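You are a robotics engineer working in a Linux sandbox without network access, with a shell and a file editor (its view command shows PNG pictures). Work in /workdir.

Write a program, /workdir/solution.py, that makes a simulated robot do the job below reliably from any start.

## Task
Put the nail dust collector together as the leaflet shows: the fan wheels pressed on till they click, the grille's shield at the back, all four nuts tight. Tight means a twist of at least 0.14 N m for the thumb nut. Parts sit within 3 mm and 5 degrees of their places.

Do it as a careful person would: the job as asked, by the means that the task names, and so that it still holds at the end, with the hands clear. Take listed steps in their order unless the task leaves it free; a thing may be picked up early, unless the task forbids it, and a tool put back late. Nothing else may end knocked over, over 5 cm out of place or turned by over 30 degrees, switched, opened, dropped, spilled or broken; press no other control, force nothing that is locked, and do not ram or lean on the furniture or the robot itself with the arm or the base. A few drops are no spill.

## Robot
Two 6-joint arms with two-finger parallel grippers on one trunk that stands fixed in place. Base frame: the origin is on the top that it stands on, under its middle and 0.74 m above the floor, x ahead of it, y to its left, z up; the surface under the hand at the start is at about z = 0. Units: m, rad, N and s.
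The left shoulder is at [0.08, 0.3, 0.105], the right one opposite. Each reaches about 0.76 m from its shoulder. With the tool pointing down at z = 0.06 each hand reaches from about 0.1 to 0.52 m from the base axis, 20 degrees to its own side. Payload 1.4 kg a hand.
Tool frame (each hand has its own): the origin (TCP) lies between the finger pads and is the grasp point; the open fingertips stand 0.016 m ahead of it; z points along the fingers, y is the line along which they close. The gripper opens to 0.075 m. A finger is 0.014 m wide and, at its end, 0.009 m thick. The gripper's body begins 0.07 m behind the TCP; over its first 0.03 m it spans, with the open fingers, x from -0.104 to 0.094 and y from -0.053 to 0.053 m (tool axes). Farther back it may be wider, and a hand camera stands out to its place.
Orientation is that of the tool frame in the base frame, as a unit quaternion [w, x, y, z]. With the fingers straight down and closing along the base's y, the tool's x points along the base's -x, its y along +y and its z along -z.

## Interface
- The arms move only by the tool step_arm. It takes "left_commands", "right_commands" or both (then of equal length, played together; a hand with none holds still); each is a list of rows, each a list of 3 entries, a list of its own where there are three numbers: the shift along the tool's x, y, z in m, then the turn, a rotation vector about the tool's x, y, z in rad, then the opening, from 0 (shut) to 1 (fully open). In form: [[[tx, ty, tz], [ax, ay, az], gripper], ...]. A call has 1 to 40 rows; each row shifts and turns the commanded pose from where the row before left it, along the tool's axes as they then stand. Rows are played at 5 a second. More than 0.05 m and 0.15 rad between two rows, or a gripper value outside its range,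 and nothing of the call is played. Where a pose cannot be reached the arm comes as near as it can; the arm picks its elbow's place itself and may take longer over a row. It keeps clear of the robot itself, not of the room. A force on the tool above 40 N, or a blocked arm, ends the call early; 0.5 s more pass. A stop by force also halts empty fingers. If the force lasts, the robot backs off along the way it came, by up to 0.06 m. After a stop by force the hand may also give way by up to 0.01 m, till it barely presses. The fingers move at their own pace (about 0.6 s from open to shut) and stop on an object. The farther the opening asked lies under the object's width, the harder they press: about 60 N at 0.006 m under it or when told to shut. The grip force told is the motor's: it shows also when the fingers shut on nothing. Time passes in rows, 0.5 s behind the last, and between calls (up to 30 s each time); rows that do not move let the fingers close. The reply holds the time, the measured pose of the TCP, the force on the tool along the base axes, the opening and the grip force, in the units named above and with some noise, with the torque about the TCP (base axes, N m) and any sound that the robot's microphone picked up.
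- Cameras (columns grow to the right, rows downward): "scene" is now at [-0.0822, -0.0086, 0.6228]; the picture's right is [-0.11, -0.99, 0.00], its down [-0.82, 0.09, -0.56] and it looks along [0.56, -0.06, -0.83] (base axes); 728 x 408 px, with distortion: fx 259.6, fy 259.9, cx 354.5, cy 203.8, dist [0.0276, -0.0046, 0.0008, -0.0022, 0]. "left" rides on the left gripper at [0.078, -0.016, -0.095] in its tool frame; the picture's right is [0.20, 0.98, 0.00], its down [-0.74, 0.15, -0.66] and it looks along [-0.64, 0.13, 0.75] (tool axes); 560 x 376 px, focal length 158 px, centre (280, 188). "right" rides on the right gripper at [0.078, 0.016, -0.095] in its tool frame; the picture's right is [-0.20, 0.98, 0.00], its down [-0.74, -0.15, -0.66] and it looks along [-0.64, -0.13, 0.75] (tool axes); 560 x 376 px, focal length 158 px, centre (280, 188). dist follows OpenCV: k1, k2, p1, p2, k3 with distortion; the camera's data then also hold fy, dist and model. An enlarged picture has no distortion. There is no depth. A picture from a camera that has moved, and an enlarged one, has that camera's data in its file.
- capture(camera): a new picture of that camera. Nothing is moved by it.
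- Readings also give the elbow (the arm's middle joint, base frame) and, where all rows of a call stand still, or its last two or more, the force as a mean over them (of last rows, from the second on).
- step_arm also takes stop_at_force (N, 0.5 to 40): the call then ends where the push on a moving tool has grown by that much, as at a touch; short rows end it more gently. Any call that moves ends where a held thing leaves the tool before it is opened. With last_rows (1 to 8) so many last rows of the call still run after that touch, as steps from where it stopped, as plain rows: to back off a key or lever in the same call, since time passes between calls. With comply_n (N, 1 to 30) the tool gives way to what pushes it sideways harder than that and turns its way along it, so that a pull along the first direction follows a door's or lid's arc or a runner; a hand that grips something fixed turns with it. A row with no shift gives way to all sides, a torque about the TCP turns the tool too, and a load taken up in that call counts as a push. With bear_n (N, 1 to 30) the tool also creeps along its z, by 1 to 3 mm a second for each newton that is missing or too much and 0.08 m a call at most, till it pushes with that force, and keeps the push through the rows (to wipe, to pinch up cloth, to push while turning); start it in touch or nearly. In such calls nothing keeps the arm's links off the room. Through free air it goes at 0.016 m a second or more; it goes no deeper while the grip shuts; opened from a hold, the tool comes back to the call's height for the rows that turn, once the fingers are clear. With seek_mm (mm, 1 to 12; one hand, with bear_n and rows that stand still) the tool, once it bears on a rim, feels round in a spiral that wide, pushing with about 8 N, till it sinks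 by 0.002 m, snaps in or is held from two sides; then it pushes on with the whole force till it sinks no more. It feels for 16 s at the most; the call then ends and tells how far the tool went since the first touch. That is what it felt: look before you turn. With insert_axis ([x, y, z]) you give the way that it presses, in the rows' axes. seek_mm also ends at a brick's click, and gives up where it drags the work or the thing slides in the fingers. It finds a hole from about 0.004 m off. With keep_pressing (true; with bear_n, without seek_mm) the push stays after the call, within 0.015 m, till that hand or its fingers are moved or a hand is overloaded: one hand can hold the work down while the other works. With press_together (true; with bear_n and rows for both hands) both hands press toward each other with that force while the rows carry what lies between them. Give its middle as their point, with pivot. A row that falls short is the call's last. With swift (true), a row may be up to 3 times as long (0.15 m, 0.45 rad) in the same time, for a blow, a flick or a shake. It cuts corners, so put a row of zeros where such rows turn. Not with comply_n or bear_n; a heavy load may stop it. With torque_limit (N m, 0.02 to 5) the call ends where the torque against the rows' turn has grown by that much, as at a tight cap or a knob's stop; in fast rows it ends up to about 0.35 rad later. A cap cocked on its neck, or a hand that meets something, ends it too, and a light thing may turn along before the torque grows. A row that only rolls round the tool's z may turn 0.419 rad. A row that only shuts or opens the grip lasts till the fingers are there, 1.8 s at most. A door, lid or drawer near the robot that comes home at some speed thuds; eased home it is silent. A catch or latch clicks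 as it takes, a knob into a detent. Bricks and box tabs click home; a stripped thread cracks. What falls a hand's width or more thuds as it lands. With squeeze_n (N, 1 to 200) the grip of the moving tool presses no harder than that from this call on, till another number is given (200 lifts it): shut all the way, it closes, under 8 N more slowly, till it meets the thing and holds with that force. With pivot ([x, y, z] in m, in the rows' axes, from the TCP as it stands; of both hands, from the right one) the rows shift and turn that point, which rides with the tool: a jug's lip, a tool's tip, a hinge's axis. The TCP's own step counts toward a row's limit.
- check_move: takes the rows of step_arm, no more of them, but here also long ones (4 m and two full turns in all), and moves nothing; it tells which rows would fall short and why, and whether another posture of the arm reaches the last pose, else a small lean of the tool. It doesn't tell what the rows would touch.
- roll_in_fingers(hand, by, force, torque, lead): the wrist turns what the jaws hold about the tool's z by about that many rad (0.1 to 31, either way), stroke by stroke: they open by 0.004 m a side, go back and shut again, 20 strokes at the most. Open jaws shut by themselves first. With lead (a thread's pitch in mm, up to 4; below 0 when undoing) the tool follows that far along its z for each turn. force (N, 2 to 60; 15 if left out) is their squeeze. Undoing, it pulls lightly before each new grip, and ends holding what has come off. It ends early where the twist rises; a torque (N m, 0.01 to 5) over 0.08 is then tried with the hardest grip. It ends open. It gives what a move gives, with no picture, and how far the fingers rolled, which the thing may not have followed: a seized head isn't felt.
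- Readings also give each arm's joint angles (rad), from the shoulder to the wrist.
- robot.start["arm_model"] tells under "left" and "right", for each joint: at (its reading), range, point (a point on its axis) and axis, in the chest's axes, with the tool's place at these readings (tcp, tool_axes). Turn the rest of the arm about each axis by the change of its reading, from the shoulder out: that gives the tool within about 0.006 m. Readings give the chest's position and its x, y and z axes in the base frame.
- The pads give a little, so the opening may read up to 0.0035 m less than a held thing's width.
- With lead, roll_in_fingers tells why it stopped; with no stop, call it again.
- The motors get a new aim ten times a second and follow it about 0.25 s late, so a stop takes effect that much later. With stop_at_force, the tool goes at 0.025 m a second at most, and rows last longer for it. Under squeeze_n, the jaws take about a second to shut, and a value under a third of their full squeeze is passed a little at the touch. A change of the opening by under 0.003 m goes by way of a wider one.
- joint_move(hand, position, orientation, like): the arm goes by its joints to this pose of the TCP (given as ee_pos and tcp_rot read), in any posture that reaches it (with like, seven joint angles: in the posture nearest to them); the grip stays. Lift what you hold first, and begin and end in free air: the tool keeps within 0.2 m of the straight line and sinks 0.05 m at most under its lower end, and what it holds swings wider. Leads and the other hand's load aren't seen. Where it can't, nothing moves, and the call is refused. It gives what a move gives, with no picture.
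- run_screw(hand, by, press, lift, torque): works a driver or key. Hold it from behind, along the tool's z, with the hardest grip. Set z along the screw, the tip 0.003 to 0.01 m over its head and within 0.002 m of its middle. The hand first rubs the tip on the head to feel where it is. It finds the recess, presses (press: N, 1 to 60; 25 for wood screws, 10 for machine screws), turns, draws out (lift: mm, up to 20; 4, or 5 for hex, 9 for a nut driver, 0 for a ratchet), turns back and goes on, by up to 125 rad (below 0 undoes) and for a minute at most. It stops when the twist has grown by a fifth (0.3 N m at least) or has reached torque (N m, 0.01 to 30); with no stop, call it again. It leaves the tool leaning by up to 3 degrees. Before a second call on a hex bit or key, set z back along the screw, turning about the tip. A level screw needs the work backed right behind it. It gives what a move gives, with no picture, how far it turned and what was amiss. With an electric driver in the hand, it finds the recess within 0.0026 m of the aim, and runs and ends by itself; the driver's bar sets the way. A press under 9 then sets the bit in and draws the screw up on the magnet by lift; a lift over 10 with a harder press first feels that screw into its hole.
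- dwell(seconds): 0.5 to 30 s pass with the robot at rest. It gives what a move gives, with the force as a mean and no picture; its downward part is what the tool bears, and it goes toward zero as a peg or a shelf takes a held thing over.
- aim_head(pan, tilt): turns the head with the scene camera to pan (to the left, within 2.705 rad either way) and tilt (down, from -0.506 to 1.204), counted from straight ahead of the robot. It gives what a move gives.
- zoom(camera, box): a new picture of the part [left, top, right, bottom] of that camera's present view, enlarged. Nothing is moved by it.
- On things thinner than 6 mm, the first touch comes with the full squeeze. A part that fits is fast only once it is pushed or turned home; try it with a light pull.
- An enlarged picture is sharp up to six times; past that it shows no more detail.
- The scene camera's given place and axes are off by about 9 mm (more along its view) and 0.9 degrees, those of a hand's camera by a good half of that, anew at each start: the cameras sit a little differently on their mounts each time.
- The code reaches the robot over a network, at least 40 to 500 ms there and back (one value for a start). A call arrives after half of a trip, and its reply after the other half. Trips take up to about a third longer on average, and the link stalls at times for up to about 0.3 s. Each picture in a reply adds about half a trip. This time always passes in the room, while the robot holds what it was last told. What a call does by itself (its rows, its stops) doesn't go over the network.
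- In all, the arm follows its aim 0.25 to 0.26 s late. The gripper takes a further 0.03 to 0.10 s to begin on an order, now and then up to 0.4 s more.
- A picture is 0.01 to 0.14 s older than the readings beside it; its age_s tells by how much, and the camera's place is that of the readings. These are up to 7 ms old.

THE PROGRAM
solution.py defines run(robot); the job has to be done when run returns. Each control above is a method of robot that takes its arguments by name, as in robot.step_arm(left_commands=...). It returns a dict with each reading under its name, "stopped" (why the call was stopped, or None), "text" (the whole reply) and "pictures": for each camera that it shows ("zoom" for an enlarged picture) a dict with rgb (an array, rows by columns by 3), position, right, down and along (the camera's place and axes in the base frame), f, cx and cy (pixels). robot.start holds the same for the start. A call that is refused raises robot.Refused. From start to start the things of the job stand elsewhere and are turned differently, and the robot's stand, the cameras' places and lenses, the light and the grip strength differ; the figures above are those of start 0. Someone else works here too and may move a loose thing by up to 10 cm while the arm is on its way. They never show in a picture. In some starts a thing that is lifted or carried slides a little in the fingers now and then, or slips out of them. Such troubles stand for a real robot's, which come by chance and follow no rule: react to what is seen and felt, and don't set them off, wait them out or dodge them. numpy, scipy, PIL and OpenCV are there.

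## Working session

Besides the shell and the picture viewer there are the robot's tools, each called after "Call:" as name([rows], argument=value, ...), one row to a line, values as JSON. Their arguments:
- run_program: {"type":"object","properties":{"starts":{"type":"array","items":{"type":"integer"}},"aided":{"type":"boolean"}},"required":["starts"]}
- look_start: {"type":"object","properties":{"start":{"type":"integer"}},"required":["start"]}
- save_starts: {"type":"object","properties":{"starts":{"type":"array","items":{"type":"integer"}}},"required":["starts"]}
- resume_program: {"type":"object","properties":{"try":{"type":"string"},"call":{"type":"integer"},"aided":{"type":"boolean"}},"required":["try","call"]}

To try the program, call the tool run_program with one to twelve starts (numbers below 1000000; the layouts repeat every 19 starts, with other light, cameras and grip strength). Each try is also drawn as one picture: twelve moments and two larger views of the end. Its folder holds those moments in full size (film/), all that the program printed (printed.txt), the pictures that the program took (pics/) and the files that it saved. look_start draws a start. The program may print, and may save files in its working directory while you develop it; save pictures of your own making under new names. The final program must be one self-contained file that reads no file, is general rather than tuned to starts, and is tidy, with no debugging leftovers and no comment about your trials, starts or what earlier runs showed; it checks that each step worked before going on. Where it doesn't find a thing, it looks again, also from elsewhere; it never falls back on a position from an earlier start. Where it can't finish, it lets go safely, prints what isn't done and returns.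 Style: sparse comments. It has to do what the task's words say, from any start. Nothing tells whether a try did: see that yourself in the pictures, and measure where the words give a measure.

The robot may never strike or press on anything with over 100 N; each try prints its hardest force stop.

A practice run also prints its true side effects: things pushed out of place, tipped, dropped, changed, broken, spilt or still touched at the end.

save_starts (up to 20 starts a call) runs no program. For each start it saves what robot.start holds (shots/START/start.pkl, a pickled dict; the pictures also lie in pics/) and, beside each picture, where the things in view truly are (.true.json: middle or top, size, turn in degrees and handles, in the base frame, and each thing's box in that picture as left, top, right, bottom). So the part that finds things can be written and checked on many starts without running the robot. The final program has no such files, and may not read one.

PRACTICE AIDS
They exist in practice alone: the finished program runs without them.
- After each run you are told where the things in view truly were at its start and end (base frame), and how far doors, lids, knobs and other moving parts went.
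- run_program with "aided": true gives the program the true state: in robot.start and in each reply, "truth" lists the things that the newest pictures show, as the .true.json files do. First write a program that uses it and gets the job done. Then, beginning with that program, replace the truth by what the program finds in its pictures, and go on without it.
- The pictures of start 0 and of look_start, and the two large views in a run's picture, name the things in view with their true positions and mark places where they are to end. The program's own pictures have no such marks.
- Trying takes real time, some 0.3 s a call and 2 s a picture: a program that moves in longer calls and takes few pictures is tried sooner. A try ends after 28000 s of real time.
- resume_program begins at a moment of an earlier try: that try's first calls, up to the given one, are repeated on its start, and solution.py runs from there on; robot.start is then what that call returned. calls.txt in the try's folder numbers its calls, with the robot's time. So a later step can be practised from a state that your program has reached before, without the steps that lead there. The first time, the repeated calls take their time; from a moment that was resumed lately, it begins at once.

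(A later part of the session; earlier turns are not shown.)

```bash
cd /workdir; cat src/s7_spot.py src/s8_plan.py
```

```text
# ---------------------------------------------------------------- spotting parts by colour and silhouette

SKINS = dict(SHAPES, filter=Shape(*[(x, 0, 3, 84, 8.8) for x in (-38, 38)], *[(0, y, 79, 3, 8.8) for y in (-40.5, 40.5)],
                                  (0, 0, 6.2, 40.3, 20.3)),
             rest=Shape((0, 0, 194, 47, 11), (0, 0, 186, 42, 31)))
TABLE_MIDDLE, TABLE_RADIUS = np.array([.41, -.31]), .54
ONE_WAY = 'case', 'closed', 'grille'
WOOD = np.array([.15, .21])
MERIT = dict(case=.24, closed=.2, grille=.33, rest=.2, guard=.34, filter=.14, wheel=.2, motor=.14, nut=.14)


def ramp(x, low, high):
    return np.clip((x - low) / (high - low), 0, 1)


def disc(radius):
    return cv2.getStructuringElement(cv2.MORPH_ELLIPSE, (2 * int(radius) + 1,) * 2)


def evidence(kind, warm, yellow, dark):
    """How much each pixel looks like the part, from log(R/G), log(G/B) and its darkness against the table."""
    gold = ramp(yellow - warm, .2, .4) * ramp(warm, 0, .1)
    black = ramp(dark, .2, .65) * ramp(-yellow, -.3, -.15) * ramp(warm, -.35, -.2)
    grey = ramp(-yellow - warm, -.3, -.16) * ramp(warm, -.25, -.15) * ramp(yellow, -.2, -.1)
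    return {
        'case': lambda: grey,
        'closed': lambda: np.maximum(grey, evidence('grille', warm, yellow, dark)),
        'motor': lambda: np.maximum(gold, black),
        'gold': lambda: gold,
        'wheel': lambda: ramp(-warm - yellow, .1, .5) * ramp(-yellow, .05, .25),
        'guard': lambda: ramp(dark, .15, .6) * ramp(-yellow, -.35, -.15) * ramp(warm, -.2, -.1),
        'filter': lambda: ramp(-warm, .08, .28) * ramp(yellow, -.2, 0),
        'grille': lambda: ramp(warm - .35 * yellow, .14, .25) * ramp(yellow, -.05, .07),
        'nut': lambda: black,
        'rest': lambda: np.maximum(ramp(warm - yellow, .15, .35) * ramp(-yellow, -.12, -.02), .6 * black),
    }[kind]().astype(np.float32)


def hulls(shape, T):
    circle = np.linspace(0, 2 * np.pi, 20, endpoint=False)
    for p in shape.prisms:
        ring = (np.c_[np.cos(circle), np.sin(circle)] * p[2] if len(p) == 4
                else np.array([[1, 1], [1, -1], [-1, -1], [-1, 1]]) * p[2:4]) / 2 + p[:2]
        yield move(T, np.vstack([np.c_[ring, np.full(len(ring), z)] for z in (0, p[-1])]))


def top_view(view, centre, half, cell, level):
    """The picture laid out on a level plane: places, which of them are seen, and their tints against the wood."""
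    xy = np.asarray(centre) + cell * np.stack(np.mgrid[-half:half + 1, -half:half + 1], -1)
    X = move(inv(view.T), np.dstack([xy, np.full(xy.shape[:2], level)]))
    u = view.project(X)
    known = view.shows(u, 0) & (X[..., 2] > .02)
    warm, yellow, light = np.moveaxis(view.sample(view.tints, u), 2, 0)
    wood = known & (np.abs(yellow - warm - .05) < .1) & (np.abs(warm - WOOD[0]) < .13)
    if wood.sum() < 100:
        return xy, known, warm, yellow, np.percentile(view.tints[..., 2], 70) - light
    size = 2 * int(.06 / cell) + 1
    share = cv2.blur(wood.astype(np.float32), (size, size))
    local = (cv2.blur(light * wood, (size, size)) + .03 * np.median(light[wood])) / (share + .03)
    return xy, known, warm + WOOD[0] - np.median(warm[wood]), yellow + WOOD[1] - np.median(yellow[wood]), local - light


def spot(view, kind, centre, radius, count, yaws=None, table=None):
    """Likely places of an upright part within radius of centre, as (score, pose), the best first."""
    shape, eye = SKINS[kind], view.T[:3, 3]
    cell = np.clip(shape.half.max() / 30, .0015, .005)
    level = shape.prisms[0][-1] * .6
    pad = int((np.hypot(*shape.half) + shape.top + .012) / cell)
    xy, known, *tints = top_view(view, centre, int(radius / cell) + pad, cell, level)
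    if table is not None:
        top = cv2.fillConvexPoly(np.zeros(known.shape, np.uint8), ((table - xy[0, 0]) / cell)[:, ::-1].astype(np.int32), 1)
        known &= cv2.distanceTransform(1 - top, cv2.DIST_L2, 3) * cell < .04
    E = evidence(kind, *tints)
    if kind in ('guard', 'grille', 'wheel', 'closed'):
        E = cv2.morphologyEx(E * known, cv2.MORPH_CLOSE, disc(3 if kind == 'wheel' else 1))
    E = (E * known).astype(np.float32)
    if yaws is None:
        yaws = [0] if shape.round else np.arange(0, 360 if kind in ONE_WAY else 180, 5) * DEG
    scores = []
    for yaw in yaws:
        inside = np.zeros((2 * pad + 1,) * 2, np.uint8)
        for P in hulls(shape, flat(*centre, yaw)):
            cast = eye[:2] + (P[:, :2] - eye[:2]) * (eye[2] - level) / np.maximum(eye[2] - P[:, 2:], .01)
            corners = ((cast - centre) / cell + pad)[:, ::-1] * 16
            cv2.fillConvexPoly(inside, cv2.convexHull(corners.astype(np.int32)), 1, shift=4)
        around = cv2.dilate(inside, disc(4)) - inside
        template = inside / inside.sum() - around / max(around.sum(), 1) * (2 if kind in ('nut', 'motor') else 1)
        scores.append(cv2.matchTemplate(E, template.astype(np.float32), cv2.TM_CCORR))
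    best, turn = np.max(scores, 0), np.argmax(scores, 0)
    xy = xy[pad:-pad, pad:-pad]
    best[np.linalg.norm(xy - centre, axis=2) > radius] = 0
    if kind in ('motor', 'nut'):
        gold = cv2.blur(evidence('gold', *tints) * known, (19, 19))[pad:-pad, pad:-pad]
        best *= ramp(gold, .01, .08) if kind == 'motor' else ramp(-gold, -.15, -.05)
    found = []
    while len(found) < count and best.max() > .15:
        i = np.unravel_index(best.argmax(), best.shape)
        found.append((float(best[i]), flat(*xy[i], yaws[turn[i]])))
        best[np.linalg.norm(xy - xy[i], axis=2) < 1.6 * shape.half.min()] = 0
    return found


def mosaic(tiles, f=1080):
    size = (np.array([1.3, 1.08]) * f).astype(int)
    rgb = np.zeros((size[1], size[0], 3), np.uint8)
    for tile in tiles:
        k = f / tile['f']
        shift = size / 2 - .5 - k * (np.array([tile['cx'], tile['cy']]) - .5)
        cv2.warpAffine(tile['rgb'], np.c_[k * np.eye(2), shift], size.tolist(), rgb, borderMode=cv2.BORDER_TRANSPARENT)
    return View(dict(tiles[0], rgb=rgb, f=f, cx=size[0] / 2, cy=size[1] / 2))


def cover_robot(view, q):
    joints, ball = chain(q)[1], unit(np.random.default_rng(0).normal(size=(60, 3)))
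    links = (([*FOOT, 0], joints[1], .04), (joints[1], joints[2], .045), (joints[2], joints[3], .055), (0 * UP, .3 * UP, .045))
    plate = [(FOOT[0] + x, FOOT[1] + y, 0) for x in (-.042, .042) for y in (-.105, .105)]
    for points in [np.vstack([a + ball * radius, b + ball * radius]) for a, b, radius in links] + [plate]:
        X = move(inv(view.T), points)
        if np.sum(X[:, 2] > .02) > 2:
            view.cover(X[X[:, 2] > .02])


def turned_guesses(view, kind, T):
    """A tall part's silhouette may merge with its neighbours, so other turns follow the likeliest one."""
    for turn in (0, 90, 30, -30, 60, -60):
        for flip in (0, 180) if kind in ('case', 'closed') else (0,):
            yaws = yaw_of(T) + (turn + flip + np.arange(-14, 15, 2)) * DEG
            found = spot(view, kind, T[:2, 3], .08, 1, yaws)
            yield found[0][1] if found else T


def find(view, kind, centre, radius, table=None, count=1, slack=1., lenience=0.):
    """Up to count parts on the table near a place, by colour and then by their edges, as (merit, pose)."""
    shape, camera, found = SHAPES[kind], inv(view.T), []
    spread = np.r_[.008, .008, np.array([.002, .004, .004]) * slack, .001 if shape.round else .06]
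    candidates = spot(view, kind, centre, radius, count + 2, table=table)
    for score, T in candidates:
        if score < .65 * candidates[:count][-1][0]:
            break
        span = np.clip(shape.half.max() / 4, .008, .03) * view.f / (camera @ T)[2, 3]
        fits = []
        for guess in turned_guesses(view, kind, T) if shape.top > .025 and not shape.round else [T]:
            fits.append(locate(view, shape, camera @ guess, spread, span, rounds=1 - shape.round))
            T, quality, _ = max(fits, key=lambda fit: fit[1])
            if quality > .55 and (kind not in ('case', 'closed') or len(fits) % 2 == 0) or score < candidates[0][0] and len(fits) > 1:
                break
        if .25 < quality < .6 and not shape.round:
            again = locate(view, shape, camera @ levelled(view.T @ T), spread, span)
            T, quality = again[:2] if again[1] > quality else (T, quality)
        found.append((score * quality, view.T @ T))
    best = []
    for merit, T in sorted(found, key=lambda f: -f[0]):
        if merit > MERIT[kind] * (1 - lenience) and all(apart(T, other) > 1.6 * shape.half.min() for _, other in best):
            best.append((merit, T))
    return best[:count]


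def find_stud(view, base):
    """Where a stud stands on the grille, from its grey tip against the copper, and how clearly it shows."""
    grid = np.arange(-4, 4, .15) * MM
    shifts = np.stack(np.meshgrid(grid, grid, 0), -1).reshape(-1, 3)
    T, radius = inv(view.T) @ base, 2.3 * MM
    tip = move(T, shifts + .0098 * UP)
    u = view.project(tip)
    ahead = unit(view.project(tip + T[:3, 2] * MM) - u).mean(0)
    angles = np.r_[np.linspace(-1, 1, 13), [-1, 1] * 4] * np.pi / 2
    normal = np.outer(np.cos(angles), ahead) + np.outer(np.sin(angles), ahead[::-1] * [-1, 1])
    outline = normal - np.outer(np.r_[np.zeros(13), np.repeat([.3, .6, .9, 1.2], 2)], ahead)
    size = radius * view.f / tip[:, 2].mean()
    outer, inner = (view.sample(view.tints, u[:, None] + (outline + k * normal) * size)[..., 0] for k in (.2, -.2))
    contrast = np.clip(outer - inner, -.1, .3).mean(1)
    return base @ pose(shifts[contrast.argmax()]), contrast.max()


def find_leaflet(views, facing):
    """The leaning board whose pale outline matches best, among those that face a point."""
    corners = np.array([(-208, -91, 2), (208, -91, 2), (208, 55, 265), (-208, 55, 265), (-208, -91, 2)]) * MM
    P = np.vstack([np.linspace(a, b, 14)[1:-1] for a, b in zip(corners, corners[1:])])
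    sides = unit(np.diff(corners, axis=0))
    along, inward = np.repeat(sides, 12, 0), np.repeat(np.roll(sides, -1, 0), 12, 0)

    def match(view, pale, T, shifts):
        u, ahead, inner, outer = (view.project(move(inv(view.T) @ T, P + step) + shifts @ view.T[:3, :3])
                                  for step in (0, along * MM, inward * .01, inward * -.01))
        inner, outer = view.sample(pale, inner), view.sample(pale, outer)
        edge = view.strength(u, unit(ahead - u)[..., ::-1] * [-1, 1])
        return np.where(view.shows(u), inner * (edge + 1 - outer), .4).mean(1)

    pales = []
    for view in views:
        tint = view.tints[..., :2].sum(2)
        wood = view.project(move(inv(view.T), np.random.default_rng(0).uniform([.05, -.3, 0], [.35, 0, 0], (200, 3))))
        pales.append(ramp(np.median(view.sample(tint, wood[None])) - tint, .08, .2).astype(np.float32))
    centre = polar(.33, -1.05)
    best = 0, flat(*centre, np.arctan2(*(centre - facing)[::-1]) - np.pi / 2)
    for radius, step, turn, fine in ((.16, .008, 45, 3), (.016, .002, 4, .5)):
        T, grid = best[1], np.arange(-radius, radius, step)
        shifts = np.stack(np.meshgrid(grid, grid, 0), -1).reshape(-1, 1, 3)
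        for yaw in np.arange(-turn, turn, fine) * DEG:
            score = sum(match(view, pale, T @ flat(0, 0, yaw), shifts) for view, pale in zip(views, pales))
            if score.max() > best[0]:
                best = score.max(), pose(shifts[score.argmax(), 0]) @ T @ flat(0, 0, yaw)
    return best[1]


def find_table(view, things):
    """The outline of the wooden top, kept a little inside its edges; the robot stands on it too."""
    cell = .005
    xy, known, warm, yellow, dark = top_view(view, TABLE_MIDDLE, 130, cell, 0.)
    wood = known & (cv2.blur(yellow - warm, (3, 3)) < .12) & (warm + yellow > .15) & (dark < .6)
    wood = cv2.morphologyEx(wood.astype(np.uint8), cv2.MORPH_OPEN, disc(4))
    count, labels, sizes, _ = cv2.connectedComponentsWithStats(cv2.erode(wood, disc(2)))
    points = [xy[labels == 1 + sizes[1:, cv2.CC_STAT_AREA].argmax()]] if count > 1 else []
    points += [footprint(t.shape, t.T, -.005) for t in things] + [[FOOT, FOOT * [1, -1], (-.05, -.15)]]
    return cv2.convexHull(np.vstack(points).astype(np.float32))[:, 0]


# ---------------------------------------------------------------- grasps and places

TIP = .016
# Width between the pads, the point that they take (y, z), the top of what they take, and the ways they may close.
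HOLDS = {
    'case': (10.4, (-18.6, 52), 65, (0, 180)),
    'motor': (32, (0, 17), 20, range(0, 360, 15)),
    'wheel': (23.3, (0, 13), 16, range(0, 360, 15)),
    'guard': (5.2, (0, 12), 22, (90, 270)),
    'filter': (6.2, (0, 15.5), 21, (90, 270)),
    'grille': (3.2, (48.8, 12), 28, (0, 180)),
    'nut': (21.5, (0, 9), 16, range(0, 360, 15)),
    'rest': (46, (0, 25), 36, (0, 180)),
}
# Places in the case, how far above its place a part first meets the case, and from how far it may slide home.
SEATS = {
    'motor': ([(x, y, 5.4) for x, y in WELLS], 11, 2.5),
    'wheel': ([(x, y, 23) for x, y in WELLS], 10, 2),
    'guard': ([(0, 29.5, 40)], 24.8, 0),
    'filter': ([(-43.6, 29.5, 43), (43.6, 29.5, 43)], 21.8, 0),
    'grille': ([(0, 29.5, 64.8)], 14.2, 0),
    'nut': ([(x, y, 67.8) for x, y in STUDS], 11.2, 5),
    'rest': ([(0, -57, 42.8)], 8, 0),
}
# The hand's tilt that keeps the fingers' broad backs off the wells.
TILTS = {'motor': -18, 'wheel': -8}
# Where the fingertips may press to drag a part.
PRESS = {
    'motor': [(0, 0, 27.5)],
    'wheel': [(0, 0, 16)],
    'guard': [(x, 0, 2.8) for x in (-68, -35, 35, 68)],
    'filter': [(x, y, 8.8) for x in (-15, 15) for y in (-12, 0, 12)],
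    'grille': [(x, 0, 3) for x in (-70, 0, 70)],
    'nut': [(0, 0, 16.4)],
    'rest': [(x, 0, 35) for x in (-60, -30, 0, 30, 60)],
}


def width_of(kind):
    return HOLDS[kind][0] * MM


def turns_of(kind, step=15):
    """The turns about its upright axis that leave a part looking the same."""
    if SHAPES[kind].round:
        return [flat(0, 0, a * DEG) for a in range(0, 360, step)]
    return [np.eye(4)] if kind in ONE_WAY else [np.eye(4), flat(0, 0, np.pi)]


def hold(kind, yaw, tilt):
    """The tool's pose in the part's frame."""
    y, z = np.array(HOLDS[kind][1]) * MM
    # Long parts are taken off their middle, so that the camera sees their near end.
    aside = {'grille': .024, 'rest': .016}.get(kind, 0)
    return flat(0, y, yaw, z) @ pose([-aside, 0, 0], DOWN @ rot([0, tilt, 0])) @ pose([0, 0, .005 - TIP])


def strain(q):
    """Grows as the joints near their limits."""
    room = np.minimum(q - Q_LOW, Q_HIGH - q) / [.3, .3, .5, .15, .3, .3]
    return (np.maximum(1 - room, 0) ** 2).sum() * 2 + .15 * abs(q[5])


class Room:
    """Judges tool poses against the things that stand around."""

    def __init__(self, things, fixed, gap, margins=(.004, .008, .012)):
        self.tight, *self.wider = (Relief(things, fixed, margin) for margin in margins)
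        self.hand = hand_points(gap)
        self.sightline = np.linspace([0, 0, TIP], CAMERA[:3, 3], 12)

    def cost(self, T):
        q = ik(T)
        if q is None:
            return np.inf
        P, folded = arm_points(q, self.hand)[0], fold(q, self.hand)
        P[:, 2] -= .08 * np.clip(np.linalg.norm(P - T[:3, 3], axis=1) - .04, 0, .12)
        if folded < .03 or self.tight.clearance(P) < 0:
            return np.inf
        crowded = np.mean([relief.clearance(P) < 0 for relief in self.wider]) + 70 * max(.06 - folded, 0)
        return strain(q) + 1.5 * crowded + 2 * (self.tight.clearance(move(T, self.sightline)) < 0)


def near_robot(T):
    return np.hypot(*T[:2, 3]) < .19 or reach_of(T) < .18


def ranked_holds(kind, T, room, tilts=range(-40, 41, 8)):
    """Feasible holds as (cost, tool pose in the part's frame), the cheapest first."""
    options = []
    for penalty, tilt in sorted((abs(tilt - TILTS.get(kind, 0)) / 8 + 2 * (abs(tilt + 4) > 15), tilt) for tilt in tilts):
        if options and min(o[0] for o in options) < penalty - 2 and not near_robot(T):
            break
        holds = [hold(kind, yaw * DEG, tilt * DEG) for yaw in HOLDS[kind][3]]
        options += [(cost + penalty, G) for G in holds for cost in [room.cost(T @ G)] if cost < np.inf]
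    return sorted(options, key=lambda o: o[0])


def best_turn(kind, place, G, room, step=15):
    """The cost and pose of the easiest way to set a part, held by G, at a place."""
    tool = raised(place, SEATS[kind][2] * MM)
    return min([(room.cost(tool @ turn @ G), place @ turn) for turn in turns_of(kind, step)], key=lambda o: o[0])


def dip(q, depth):
    """The turn of the shoulder alone that lowers the tool by depth; the other joints then stay stuck where they are."""
    return SHOULDER * depth / max(reach_of(fk(q)) - .02, .1)


def lookouts(target, relief, distance, seed=0):
    """Postures from which the hand camera sees a point, as (cost, posture)."""
    random, hand, found = np.random.default_rng(seed), hand_points(OPEN), []
    facing = rot([0, 0, np.arctan2(*(target[:2] - FOOT)[::-1])])
    for side, lean, roll, u, v, far in random.uniform([-.7, -1.35, -1.9, -1, -.8, .85], [.7, .2, 1.9, 1, -.3, 1.25], (2500, 6)):
        R = facing @ rot([side, lean, 0]) @ DOWN @ rot([0, 0, roll])
        ray = CAMERA[:3, :3] @ unit([u, v, 1])
        slant = np.arccos(-R[2] @ ray)
        q = ik(pose(target - R @ (ray * far * distance + CAMERA[:3, 3]), R)) if slant < 1.05 else None
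        if q is None or relief.clearance(arm_points(q, hand)[0]) < .035:
            continue
        hidden = relief.clearance(target - np.outer(np.linspace(.25, 1, 10), R @ ray * distance)) < 0
        found.append((2 * slant ** 2 + u * u + 8 * (v + .5) ** 2 + 3 * hidden + strain(q) / 3, q))
        if len(found) == 70:
            break
    return found


def footprint(shape, T, margin=0.):
    if shape.round:
        a = np.linspace(0, 2 * np.pi, 12, endpoint=False)
        ring = np.c_[np.cos(a), np.sin(a)] * (shape.half + margin)
    else:
        ring = np.array([[1, 1], [1, -1], [-1, -1], [-1, 1]]) * (shape.half + margin)
    return move(T, np.c_[ring, np.zeros(len(ring))])[:, :2].astype(np.float32)


def overlap(a, b):
    return cv2.intersectConvexConvex(a / MM, b / MM)[0]


def inside(hull, points):
    return all(cv2.pointPolygonTest(hull, (float(x), float(y)), False) >= 0 for x, y in points)


def case_places(case, others, fixed, table):
    """Places for the case with every stud in easy reach, and the parts in the way of each; the best first."""
    options = []
    prints = [footprint(t.shape, t.T) for t in others]
    blocked = Relief([], fixed, .03)
    for reach in (.27, .29, .31, .33, .35):
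        for bearing in np.arange(0, 56, 5) * DEG:
            for flip in (0, np.pi):
                for skewed in (0, -12, 12, -24, 24):
                    T = flat(*polar(reach, bearing), bearing + np.pi / 2 + flip + skewed * DEG)
                    far = max(reach_of(T @ pose([x * MM, y * MM, 0])) for x, y in STUDS)
                    if far > .37 or not inside(table, footprint(case.shape, T)) or blocked.at(move(T, case.shape.sole)).any():
                        continue
                    area = footprint(case.shape, T, .022)
                    clash = [t for t, p in zip(others, prints) if overlap(area, p) > 0]
                    cost = (sum({'nut': 1, 'motor': 1, 'wheel': 1.3}.get(t.kind, 20) for t in clash) + abs(skewed) / 30 + abs(reach - .33) * 15
                            + abs(wrap(yaw_of(T) - yaw_of(case.T))) + (flip > 0))
                    options.append((cost, T, clash))
    return sorted(options, key=lambda o: o[0])


def free_places(thing, others, fixed, table, keep_off=()):
    """Clear places on the table for a part as (cost, pose), the best first."""
    taken = (Relief(others, fixed).map > 0).astype(np.uint8)
    outside = np.ones_like(taken)
    cv2.fillConvexPoly(outside, Relief.cell(table)[:, ::-1].astype(np.int32), 0)
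    for area in keep_off:
        cv2.fillConvexPoly(taken, Relief.cell(area)[:, ::-1].astype(np.int32), 1)
    space = cv2.distanceTransform(1 - taken, cv2.DIST_L2, 3) * Relief.CELL
    space = np.minimum(space, cv2.distanceTransform(1 - outside, cv2.DIST_L2, 3) * Relief.CELL + .01) * (1 - outside)
    options = []
    for yaw in [0] if thing.shape.round else np.arange(0, 360, 20) * DEG:
        sole = thing.shape.sole[:, :2] @ rot([0, 0, yaw])[:2, :2].T
        for reach in np.arange(.17, .52, .02):
            for bearing in np.arange(-25, 115, 1.1 / reach) * DEG:
                xy = polar(reach, bearing)
                room = space[tuple(Relief.cell(sole + xy).T)].min()
                if room > .012 and np.hypot(*xy) > .13:
                    options.append((.05 / min(room, .04) + 4 * np.linalg.norm(xy - thing.T[:2, 3])
                                    + 25 * max(abs(reach - .32) - .06, 0) + 2 * (np.hypot(*xy) < .19), xy, yaw))
    return [(cost, flat(*xy, yaw)) for cost, xy, yaw in sorted(options, key=lambda o: o[0])[:400]]


def plan_drag(thing, others, fixed, table):
    """The shift that best brings a far part to where it can be gripped."""
    relief = Relief(others, fixed, .008)
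    room = Room(others, fixed, width_of(thing.kind) + .025, (.008, .016))
    sole = move(thing.T, thing.shape.sole)
    options = []
    for turn in np.arange(-80, 81, 10) * DEG:
        way = -rot([0, 0, bearing_of(thing.T) + turn])[0] * [1, -1, 0]
        bumps = 0
        for length in np.arange(.02, .33, .02):
            T = pose(way * length) @ thing.T
            heights = relief.at(sole + way * length)
            if heights.max() > .045 or not inside(table, [T[:2, 3]]):
                break
            bumps += np.mean(heights > 0)
            holds = ranked_holds(thing.kind, T, room, range(-32, 33, 8)) if reach_of(T) < .62 else []
            cost = holds[0][0] if holds else 8 + 40 * max(reach_of(T) - .45, 0)
            options.append((cost + 10 * length + 60 * bumps + 3 * (bumps > 0), way * length))
            if cost < 1:
                break
    return min(options, key=lambda o: o[0]) if options else (np.inf, None)


def plan_press(thing, step, room):
    """The pose from which the shut fingertips best press on a part to drag it."""
    options = []
    for point, side, tilt, roll in product(np.array(PRESS[thing.kind]) * MM, np.array([0, 20, -20, -40, -60]) * DEG,
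                                           np.arange(0, 70, 5) * DEG, (1.5, -1.5, 0)):
        touch = move(thing.T, point)
        R = rot([0, 0, bearing_of(thing.T) + side]) @ rot([0, -tilt, 0]) @ DOWN @ rot([0, 0, roll])
        T = pose(touch + (.001 + .009 * np.sin(tilt)) * UP - R[:, 2] * TIP, R)
        q = ik(T)
        if q is not None:
            # Swung far to the right, the shoulder comes close to the leaflet.
            options.append((2 * tilt + abs(side) + (roll == 0) + 20 * np.linalg.norm(touch[:2] - FOOT)
                            + 60 * np.hypot(*point[:2]) + 15 * max(-.42 - q[0], 0), T))
    best = np.inf, None
    for cost, T in sorted(options, key=lambda o: o[0]):
        if cost < best[0]:
            best = min(best, (cost + sum(room.cost(pose(step * k) @ T) for k in (0, .5, 1)), T), key=lambda o: o[0])
    return best[1]
```

```bash
cd /workdir; cat src/s9_job.py
```

```text
# ---------------------------------------------------------------- the job

PARK = np.array([0, -.35, .85, .3, 1.57, 0])
ORDER = [(kind, i) for kind in ('motor', 'wheel', 'guard', 'filter', 'grille', 'nut', 'rest')
         for i in range(len(SEATS[kind][0]))]


class Eyes:
    """What the robot knows of the table, and the moves that it makes to find out."""

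    def __init__(self, robot):
        self.robot, self.arm = robot, Arm(robot)
        self.calibration = Calibration(self.arm)
        self.case = Thing('case', np.eye(4))
        self.things, self.seated = [], {}
        self.fixed, self.table, self.eye = robot_relief(self.arm), None, None
        self.held, self.hold, self.grip, self.source = None, None, None, None
        self.ready, self.troubles, self.random = False, 0, np.random.default_rng(0)

    def others(self, *skip):
        return [t for t in self.things if t is not self.held and t not in skip]

    def loose(self, kind=None):
        return [t for t in self.others(self.case) if t.seat is None and kind in (None, t.kind)]

    def missing(self, kind):
        return len(SEATS[kind][0]) - sum(t.kind == kind for t in self.things)

    def set_case(self, T):
        self.case.T = levelled(T)
        for thing in self.seated.values():
            thing.T = self.case.T @ thing.seat

    def hand(self):
        points = hand_points(max(self.arm.gap, self.arm.opening))
        return points if self.held is None else np.vstack([points, move(inv(self.grip), self.held.shape.sole)])

    def travel(self, goal):
        """Goes to a posture, or as near above it as is safe for a fast move."""
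        arm = self.arm
        for _ in range(2):
            path = plan_travel(arm.target, goal, self.hand(), self.others(), self.fixed, arm.allows_path)
            if path is None:
                raise Trouble('no way leads there')
            # The first joint has some play, so it always arrives from the same side.
            path[-2:, 0] = path[-1, 0] + RUN_UP[0]
            stopped = arm.follow(list(path)) or arm.play([arm.aim - BASE * RUN_UP * k for k in (.5, 1)])
            if stopped:
                raise Trouble(f'the arm was stopped: {stopped}')
            if not arm.fell_short():
                return
        raise Trouble('the arm does not get there')

    def occluders(self, view, thing, case=None):
        camera, case = inv(view.T), self.case.T if case is None else case
        near = [(t.shape, case if t is self.case else t.T if t.seat is None else case @ t.seat)
                for t in self.others(thing) if apart(t.T, view.T) < .35 or apart(t.T, thing.T) < .2]
        if self.held is not None and thing is not self.held:
            near.append((self.held.shape, self.arm.tool @ inv(self.grip)))
        return [(shape, camera @ T) for shape, T in near]

    def measure(self, thing, view, T=None, across=.008, depth=.0035, lean=.009, turn=.04, rounds=2):
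        """A thing's pose in a hand camera picture, and how well it matches."""
        T = thing.T if T is None else T
        seen = inv(view.T) @ T
        spread = [across, across, depth, lean, lean, .001 if thing.shape.round else turn]
        span = np.clip(2 * across * view.f / max(seen[2, 3], .05), 5, 70)
        seen, quality, _ = locate(view, thing.shape, seen, spread, span, self.occluders(view, thing), rounds=rounds)
        note('measure', thing.kind, round(quality, 2), untwist(inv(T) @ view.T @ seen) / MMDEG, pic=(view, thing.shape, seen))
        return view.T @ seen, quality

    def hide(self, view, things):
        for thing in things:
            for points in hulls(thing.shape, thing.T):
                X = move(inv(view.T), points)
                if X[:, 2].min() > .01:
                    view.cover(X)

    def survey(self, anchored=False):
        """Finds all loose parts with the scene camera; anchored, it trusts the case to be where it is known."""
        robot = self.robot
        if self.eye is None:
            self.arm.follow([PARK])
            robot.aim_head(pan=-.45, tilt=.95)
        else:
            self.travel(PARK)
        whole = robot.capture(camera='scene')['pictures']['scene']
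        size = np.tile(whole['rgb'].shape[1::-1], 2)
        boxes = [np.array([x - .34, y - .19, x + .34, y + .19]) * whole['f'] + [whole['cx'], whole['cy']] * 2
                 for y in (-.36, 0, .36) for x in (-.32, .32)]
        view = mosaic([robot.zoom(camera='scene', box=np.clip(b, 0, size).tolist())['pictures']['zoom'] for b in boxes])
        first = self.eye is None
        view.T = view.T if first else self.eye
        cover_robot(view, self.arm.q)
        self.things = [self.case, *self.seated.values()]
        T, quality = (None, 0) if first else self.measure(self.case, view, depth=.005, lean=.01)
        if quality < GOOD:
            anchored = False
            found = find(view, 'case', TABLE_MIDDLE, .45, slack=6 if first else 1)
            if not found:
                raise Trouble('the case is not in sight')
            T = found[0][1]
        if first or anchored:
            view.T = self.eye = (self.case.T if anchored else levelled(T)) @ inv(T) @ view.T
        if not anchored:
            self.set_case(T)
        if first:
            board = View(whole)
            board.T = view.T
            self.leaflet_seen = inv(view.T) @ find_leaflet(board, self.case.T[:2, 3])
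        self.leaflet = Thing('leaflet', levelled(view.T @ self.leaflet_seen))
        self.fixed = np.maximum(Relief([self.leaflet], None, .006).map, robot_relief(self.arm))
        self.hide(view, [self.leaflet, *self.things])
        for kind in ('grille', 'rest', 'guard', 'filter', 'wheel', 'motor', 'nut'):
            if self.missing(kind) > 0:
                found = find(view, kind, TABLE_MIDDLE, TABLE_RADIUS, count=self.missing(kind))
                self.things += [Thing(kind, levelled(T)) for _, T in found]
                self.hide(view, self.loose(kind))
                note('survey', kind, [(round(m, 2), *(T[:2, 3] / MM).round().tolist()) for m, T in found])
        if first or anchored and not self.seated:
            self.table = find_table(view, self.things)

    def calibrate(self, count):
        """Looks at the case from several sides to learn the arm's errors and the case's place."""
        arm, calibration, case = self.arm, self.calibration, self.case
        calibration.new_stand(case.T)
        relief, hand, random = Relief(self.others(), self.fixed, .03), hand_points(OPEN), np.random.default_rng(0)
        target, facing, postures = move(case.T, [0, .01, .04]), rot([0, 0, bearing_of(case.T)]), []
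        for side, lean, roll, u, v, far in random.uniform([-.7, -1.1, -1.7, -.35, -.55, .18], [.7, 0, 1.7, .35, -.35, .27], (4000, 6)):
            R = facing @ rot([side, lean, 0]) @ DOWN @ rot([0, 0, roll])
            ray = CAMERA[:3, :3] @ unit([u, v, 1])
            q = ik(pose(target - R @ (ray * far + CAMERA[:3, 3]), R), -.06) if R[2] @ ray < -.65 else None
            if q is not None and len(postures) < 60 and relief.clearance(arm_points(q, hand)[0]) > .04:
                postures.append(q)
        failures = 0
        while count:
            q = postures.pop(int(np.argmax([calibration.gain(q) - .15 * np.abs(q - arm.q).sum() for q in postures])))
            self.travel(q + RUN_UP)
            arm.follow([q], .01)
            view = arm.look()
            found = calibration.add(view, self.occluders(view, case))
            note('calibrate', calibration.x[:6] / DEG, calibration.x[6:9] / MM, STAND / MM)
            count, failures = count - found, failures + (not found)
            if failures > 3 or not postures:
                raise Trouble('the case is not where it was')
        self.set_case(calibration.stands[-1])

    def look_at(self, target, distance, attempt=0):
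        found = lookouts(target, Relief(self.others(), self.fixed, .015), distance, attempt)
        if not found:
            raise Trouble('no posture gives a view')
        self.travel(min(found, key=lambda o: o[0] + .1 * np.abs(o[1] - self.arm.q).sum())[1])

    def confirm(self, thing):
        """Measures a loose part from here; where someone has moved it, it is looked for round about."""
        T, quality = self.measure(thing, self.arm.look(thing.corners(), .02))
        if quality < GOOD:
            view = self.arm.look()
            self.hide(view, self.others(thing))
            found = find(view, thing.kind, thing.T[:2, 3], .13)
            note('refind', thing.kind, [(round(m, 2), *(T[:2, 3] / MM).round().tolist()) for m, T in found], pic=(view, thing.shape, inv(view.T) @ (found[0][1] if found else thing.T)))
            if not found:
                if thing is not self.case:
                    self.things.remove(thing)
                raise Trouble(f'the {thing.kind} is not where it was')
            T = found[0][1]
        if thing is self.case:
            self.set_case(T)
        thing.T = levelled(T)
        return T

    def search(self, kind):
        """Looks with the hand camera where the scene camera cannot, and then everywhere else."""
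        behind = self.case.T[:2, 3] + unit(self.case.T[:2, 3] - self.eye[:2, 3]) * .15
        places = [polar(.12, -.3), behind] + [polar(r, b) for r, b in ((.2, 1.6), (.36, 1.2), (.3, .5), (.3, -.4), (.5, 0), (.6, -.35))]
        for place in places:
            try:
                self.look_at(np.r_[place, .01], .26)
            except Trouble:
                continue
            view = self.arm.look()
            self.hide(view, [self.leaflet, *self.others()])
            cover_robot(view, self.arm.q)
            found = find(view, kind, place, .17, count=self.missing(kind))
            note('search', kind, place, [(round(m, 2), *(T[:2, 3] / MM).round().tolist()) for m, T in found], pic=(view, SHAPES[kind], inv(view.T) @ (found[0][1] if found else flat(*place))))
            self.things += [Thing(kind, levelled(T)) for _, T in found]
            if found:
                return
        raise Trouble(f'no {kind} is in sight')


class Hands(Eyes):
    """Picking up, putting down and dragging."""

    def room(self, thing, gap, margins=(.004, .008, .012)):
        return Room(self.others(thing), self.fixed, min(width_of(thing.kind) + gap, OPEN), margins)

    def holds(self, thing, place=None):
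        """The holds that suit both the part where it lies and the place, the best first."""
        kind, room = thing.kind, self.room(thing, .022)
        if place is None:
            holds = ranked_holds(kind, thing.T, room)
        else:
            holds = ranked_holds(kind, thing.T, room, [-18] if kind == 'motor' else [-16, -8, 0, 8])
            room = self.seat_room(thing)
            holds = [(cost + best_turn(kind, place, G, room)[0], G) for cost, G in holds[:24]]
        # After a setback, another hold gets its chance.
        holds = sorted([o for o in holds if o[0] < np.inf], key=lambda o: o[0] + self.troubles * self.random.random())
        if near_robot(thing.T):
            return list(islice((o for o in holds if self.arm.allows(ik(thing.T @ o[1]), width_of(kind) + .022)), 4))
        return holds

    def pick(self, thing, G):
        """Returns False if the part was not where the hold was planned for."""
        arm, kind, planned = self.arm, thing.kind, thing.T
        arm.opening = min(width_of(kind) + .022, OPEN)
        self.travel(above(ik(planned @ G), .045))
        T = self.confirm(thing)
        self.source = thing.T
        if thing.shape.round:
            T = on_level(T, (arm.tool @ arm.mount)[:3, 3], levelled(planned, T[2, 3] / 2 - MM if kind == 'nut' else T[2, 3]))
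        if apart(T, planned) > .008 or abs(wrap(yaw_of(T) - yaw_of(planned))) > .12:
            return False
        return self.take(thing, levelled(T, np.clip(T[2, 3], -.007, .007)), G)

    def take(self, thing, T, G):
        arm, kind = self.arm, thing.kind
        q = ik(T @ G, .02)
        if q is None:
            return False
        # The fingertips find their place above the part, and then the shoulder alone lowers them.
        depth = (HOLDS[kind][2] - HOLDS[kind][1][1] + 7) * MM
        lift = dip(q, depth)
        arm.follow([q - lift + RUN_UP], .015)
        miss = arm.settle(q - lift, tolerance=1.2 * MM)
        if miss > .005:
            return False
        arm.play(np.linspace(arm.aim, arm.aim + lift, 2 + int(depth / .005))[1:])
        note('at grasp', kind, round(miss / MM, 1), untwist(inv(fk(q)) @ arm.tool) / MMDEG, arm.lag / DEG)
        arm.grip(0)
        offset = untwist(inv(T @ G) @ arm.tool) * [1, 0, 1, 0, 1, 0]
        note('grip', round(arm.gap / MM, 1), arm.reply['right_grip_force'], offset / MMDEG)
        self.held, self.hold, self.grip = thing, G, G @ twist(offset)
        if not -.005 < arm.gap - width_of(kind) < .004:
            self.release()
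            raise Trouble(f'the fingers missed the {kind}')
        return True

    def check_held(self):
        if self.arm.gap < width_of(self.held.kind) - .005 or self.arm.gap < .0008:
            thing, self.held = self.held, None
            raise Slipped(f'the {thing.kind} slipped out')

    def release(self, extra=.016, height=.035):
        thing, arm = self.held, self.arm
        thing.T = levelled(arm.tool @ inv(self.grip)) if thing.seat is None else self.case.T @ thing.seat
        arm.play([(arm.aim + arm.reading) / 2, arm.reading - arm.lag])
        arm.grip(min(width_of(thing.kind) + extra, OPEN))
        self.held = None
        arm.shift(UP * height)

    def height(self, place):
        return move(inv(place), (self.arm.tool @ inv(self.grip))[:3, 3])[2]

    def put(self, T):
        arm = self.arm
        q = ik(T @ self.grip, .03)
        arm.shift(UP * .03)
        self.check_held()
        self.travel(above(q, .025))
        self.check_held()
        arm.follow([above(q, .012), q, above(q, -.006)], .008)
        note('put', untwist(inv(T) @ arm.tool @ inv(self.grip)) / MMDEG)
        if self.height(T) > .016:
            raise Trouble(f'the {self.held.kind} does not come down')
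        self.release()

    def stow(self, thing, keep_off=(), *coming):
        """Takes a part to a clear place within easy reach."""
        for _ in range(4):
            self.bring_near(thing)
            places = free_places(thing, self.others(thing), self.fixed, self.table, keep_off)
            room = Room([*self.others(thing), *coming], self.fixed, min(width_of(thing.kind) + .022, OPEN))
            options = []
            for cost, G in self.holds(thing)[:6]:
                for extra, place in places[:150:3]:
                    turns = turns_of(thing.kind, 45) if thing.shape.round else [np.eye(4)]
                    options += [(cost + extra + room.cost(place @ turn @ G), G, place @ turn) for turn in turns]
                    if min(o[0] for o in options) < cost + extra:
                        break
            for cost, G, place in sorted(options, key=lambda o: o[0])[:30]:
                if cost < np.inf and self.arm.allows(ik(place @ G), width_of(thing.kind) + .016):
                    break
            else:
                raise Trouble(f'there is no room for the {thing.kind}')
            note('stow', thing.kind, round(cost, 1), thing.T[:2, 3] / MM, place[:2, 3] / MM)
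            if self.pick(thing, G):
                return self.put(place)
        raise Trouble(f'the {thing.kind} does not stay in place')

    def bring_near(self, thing):
        """Drags a part that cannot be gripped well where it lies, after clearing its way if need be."""
        for _ in range(7):
            holds = self.holds(thing)
            now = holds[0][0] if holds else np.inf
            if now < 4.5 or holds and thing.shape.round:
                return
            cost, step = plan_drag(thing, self.others(thing), self.fixed, self.table)
            options = [(cost, None, step)]
            if cost > 5:
                for other in self.loose():
                    if other is not thing and reach_of(other.T) < reach_of(thing.T) and apart(other.T, thing.T) < .4:
                        cost, step = plan_drag(thing, self.others(thing, other), self.fixed, self.table)
                        holds = self.holds(other)
                        options.append((cost + 2 + (min(holds[0][0], 4) if holds else 4) / 2, other, step))
            cost, other, step = min(options, key=lambda o: o[0])
            note('bring', thing.kind, round(now, 1), [(round(c, 1), o and o.kind) for c, o, _ in options], step)
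            if now < cost + 1:
                return
            if step is None:
                break
            if other is None:
                self.drag(thing, step)
            else:
                lane = np.vstack([footprint(thing.shape, T, .02) for T in (thing.T, pose(step) @ thing.T)])
                self.stow(other, [cv2.convexHull(lane)[:, 0]])
        raise Trouble(f'the {thing.kind} is out of reach')

    def drag(self, thing, step):
        arm, planned = self.arm, thing.T
        room = Room(self.others(thing), self.fixed, 0)
        for step in (step, step / 2, step / 4):
            T = plan_press(thing, step, room)
            if T is not None and (not near_robot(thing.T) or arm.allows(ik(T), 0)):
                break
        else:
            raise Trouble(f'the {thing.kind} is out of reach')
        arm.opening = 0
        self.travel(above(ik(T), .035))
        seen = self.confirm(thing)
        q = ik(levelled(seen, seen[2, 3]) @ inv(planned) @ T, .03)
        if q is None or apart(seen, planned) > .012:
            return
        arm.follow([above(q, .012), q], .008)
        if apart(arm.tool, fk(q)) > .018:
            raise Trouble('the arm does not get there')
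        arm.play([arm.aim + lead(q, -7 * UP) * k for k in (.3, .6, 1, 1)])
        start = arm.tool[:3, 3]
        note('pressed', (start - fk(q)[:3, 3]) / MM)
        path, count = [], int(np.linalg.norm(step) / .01) + 1
        for _ in range(count):
            q = shifted(q, step / count)
            path.append(q + lead(q, 3 * unit(step) - 7 * UP))
        arm.follow(path, .008)
        moved = (arm.tool[:3, 3] - start) * [1, 1, 0]
        note('dragged', step / MM, moved / MM)
        arm.play([(arm.aim + arm.reading) / 2, arm.reading])
        arm.shift(UP * .05, .015)
        thing.T = pose(moved) @ thing.T
        self.confirm(thing)

    def hemmed_in(self, place):
        """The small parts that could hardly be gripped with the case at a place."""
        def ease(thing, *more):
            room = Room([*self.others(thing, self.case), *more], self.fixed, width_of(thing.kind) + .022)
            return min([cost for cost, _ in ranked_holds(thing.kind, thing.T, room)], default=np.inf)
        return [t for t in self.loose() if t.shape.round and apart(t.T, place) < .26
                and ease(t, Thing('case', place)) > max(5, ease(t) + .5)]

    def move_case(self):
        """Sets the case where the hand can come straight down on every stud."""
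        arm, case = self.arm, self.case
        for _ in range(12):
            if max(reach_of(case.T @ pose([x * MM, y * MM, 0])) for x, y in STUDS) < .38:
                return
            holds = self.holds(case)
            for _, place, clash in case_places(case, self.loose(), self.fixed, self.table):
                room = Room(self.others(case, *clash), self.fixed, .03)
                options = [(cost + room.cost(place @ G), G) for cost, G in holds]
                cost, G = min(options, key=lambda o: o[0], default=(np.inf, None))
                if cost < np.inf:
                    break
            else:
                raise Trouble('there is no room for the case')
            clash = clash or self.hemmed_in(place)
            note('case place', round(reach_of(place), 2), round(bearing_of(place) / DEG), round(yaw_of(place) / DEG), [t.kind for t in clash], round(cost, 1))
            if clash:
                for thing in sorted(clash, key=lambda t: -t.shape.half[0]):
                    self.stow(thing, [footprint(case.shape, place, .035)], Thing('case', place))
                self.survey()
            elif self.pick(case, G):
                self.carry_case(place)
                self.calibrate(3)
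                self.survey(anchored=True)
        raise Trouble('the case could not be brought near')

    def carry_case(self, place):
        arm, weight = self.arm, 9 * UP
        start, goal = arm.q, ik(place @ self.grip, .03)
        path = plan_travel(above(start, .02), above(goal, .02), self.hand(), self.others(), self.fixed, arm.allows_path, .022)
        if path is None:
            self.release()
            raise Trouble('no way leads there')
        arm.play([arm.aim + lead(start, weight) * k for k in (.3, .6, 1)])
        arm.follow([q + lead(q, weight) for q in (start, *path)], .012)
        note('carried', untwist(inv(place) @ arm.tool @ inv(self.grip)) / MMDEG, arm.gap / MM)
        self.check_held()
        arm.follow([q + lead(q, weight * k) for q, k in ((above(goal, .02), 1), (above(goal, -.003), 1), (goal, 0))], .006)
        self.release()
        self.set_case(self.case.T)
```

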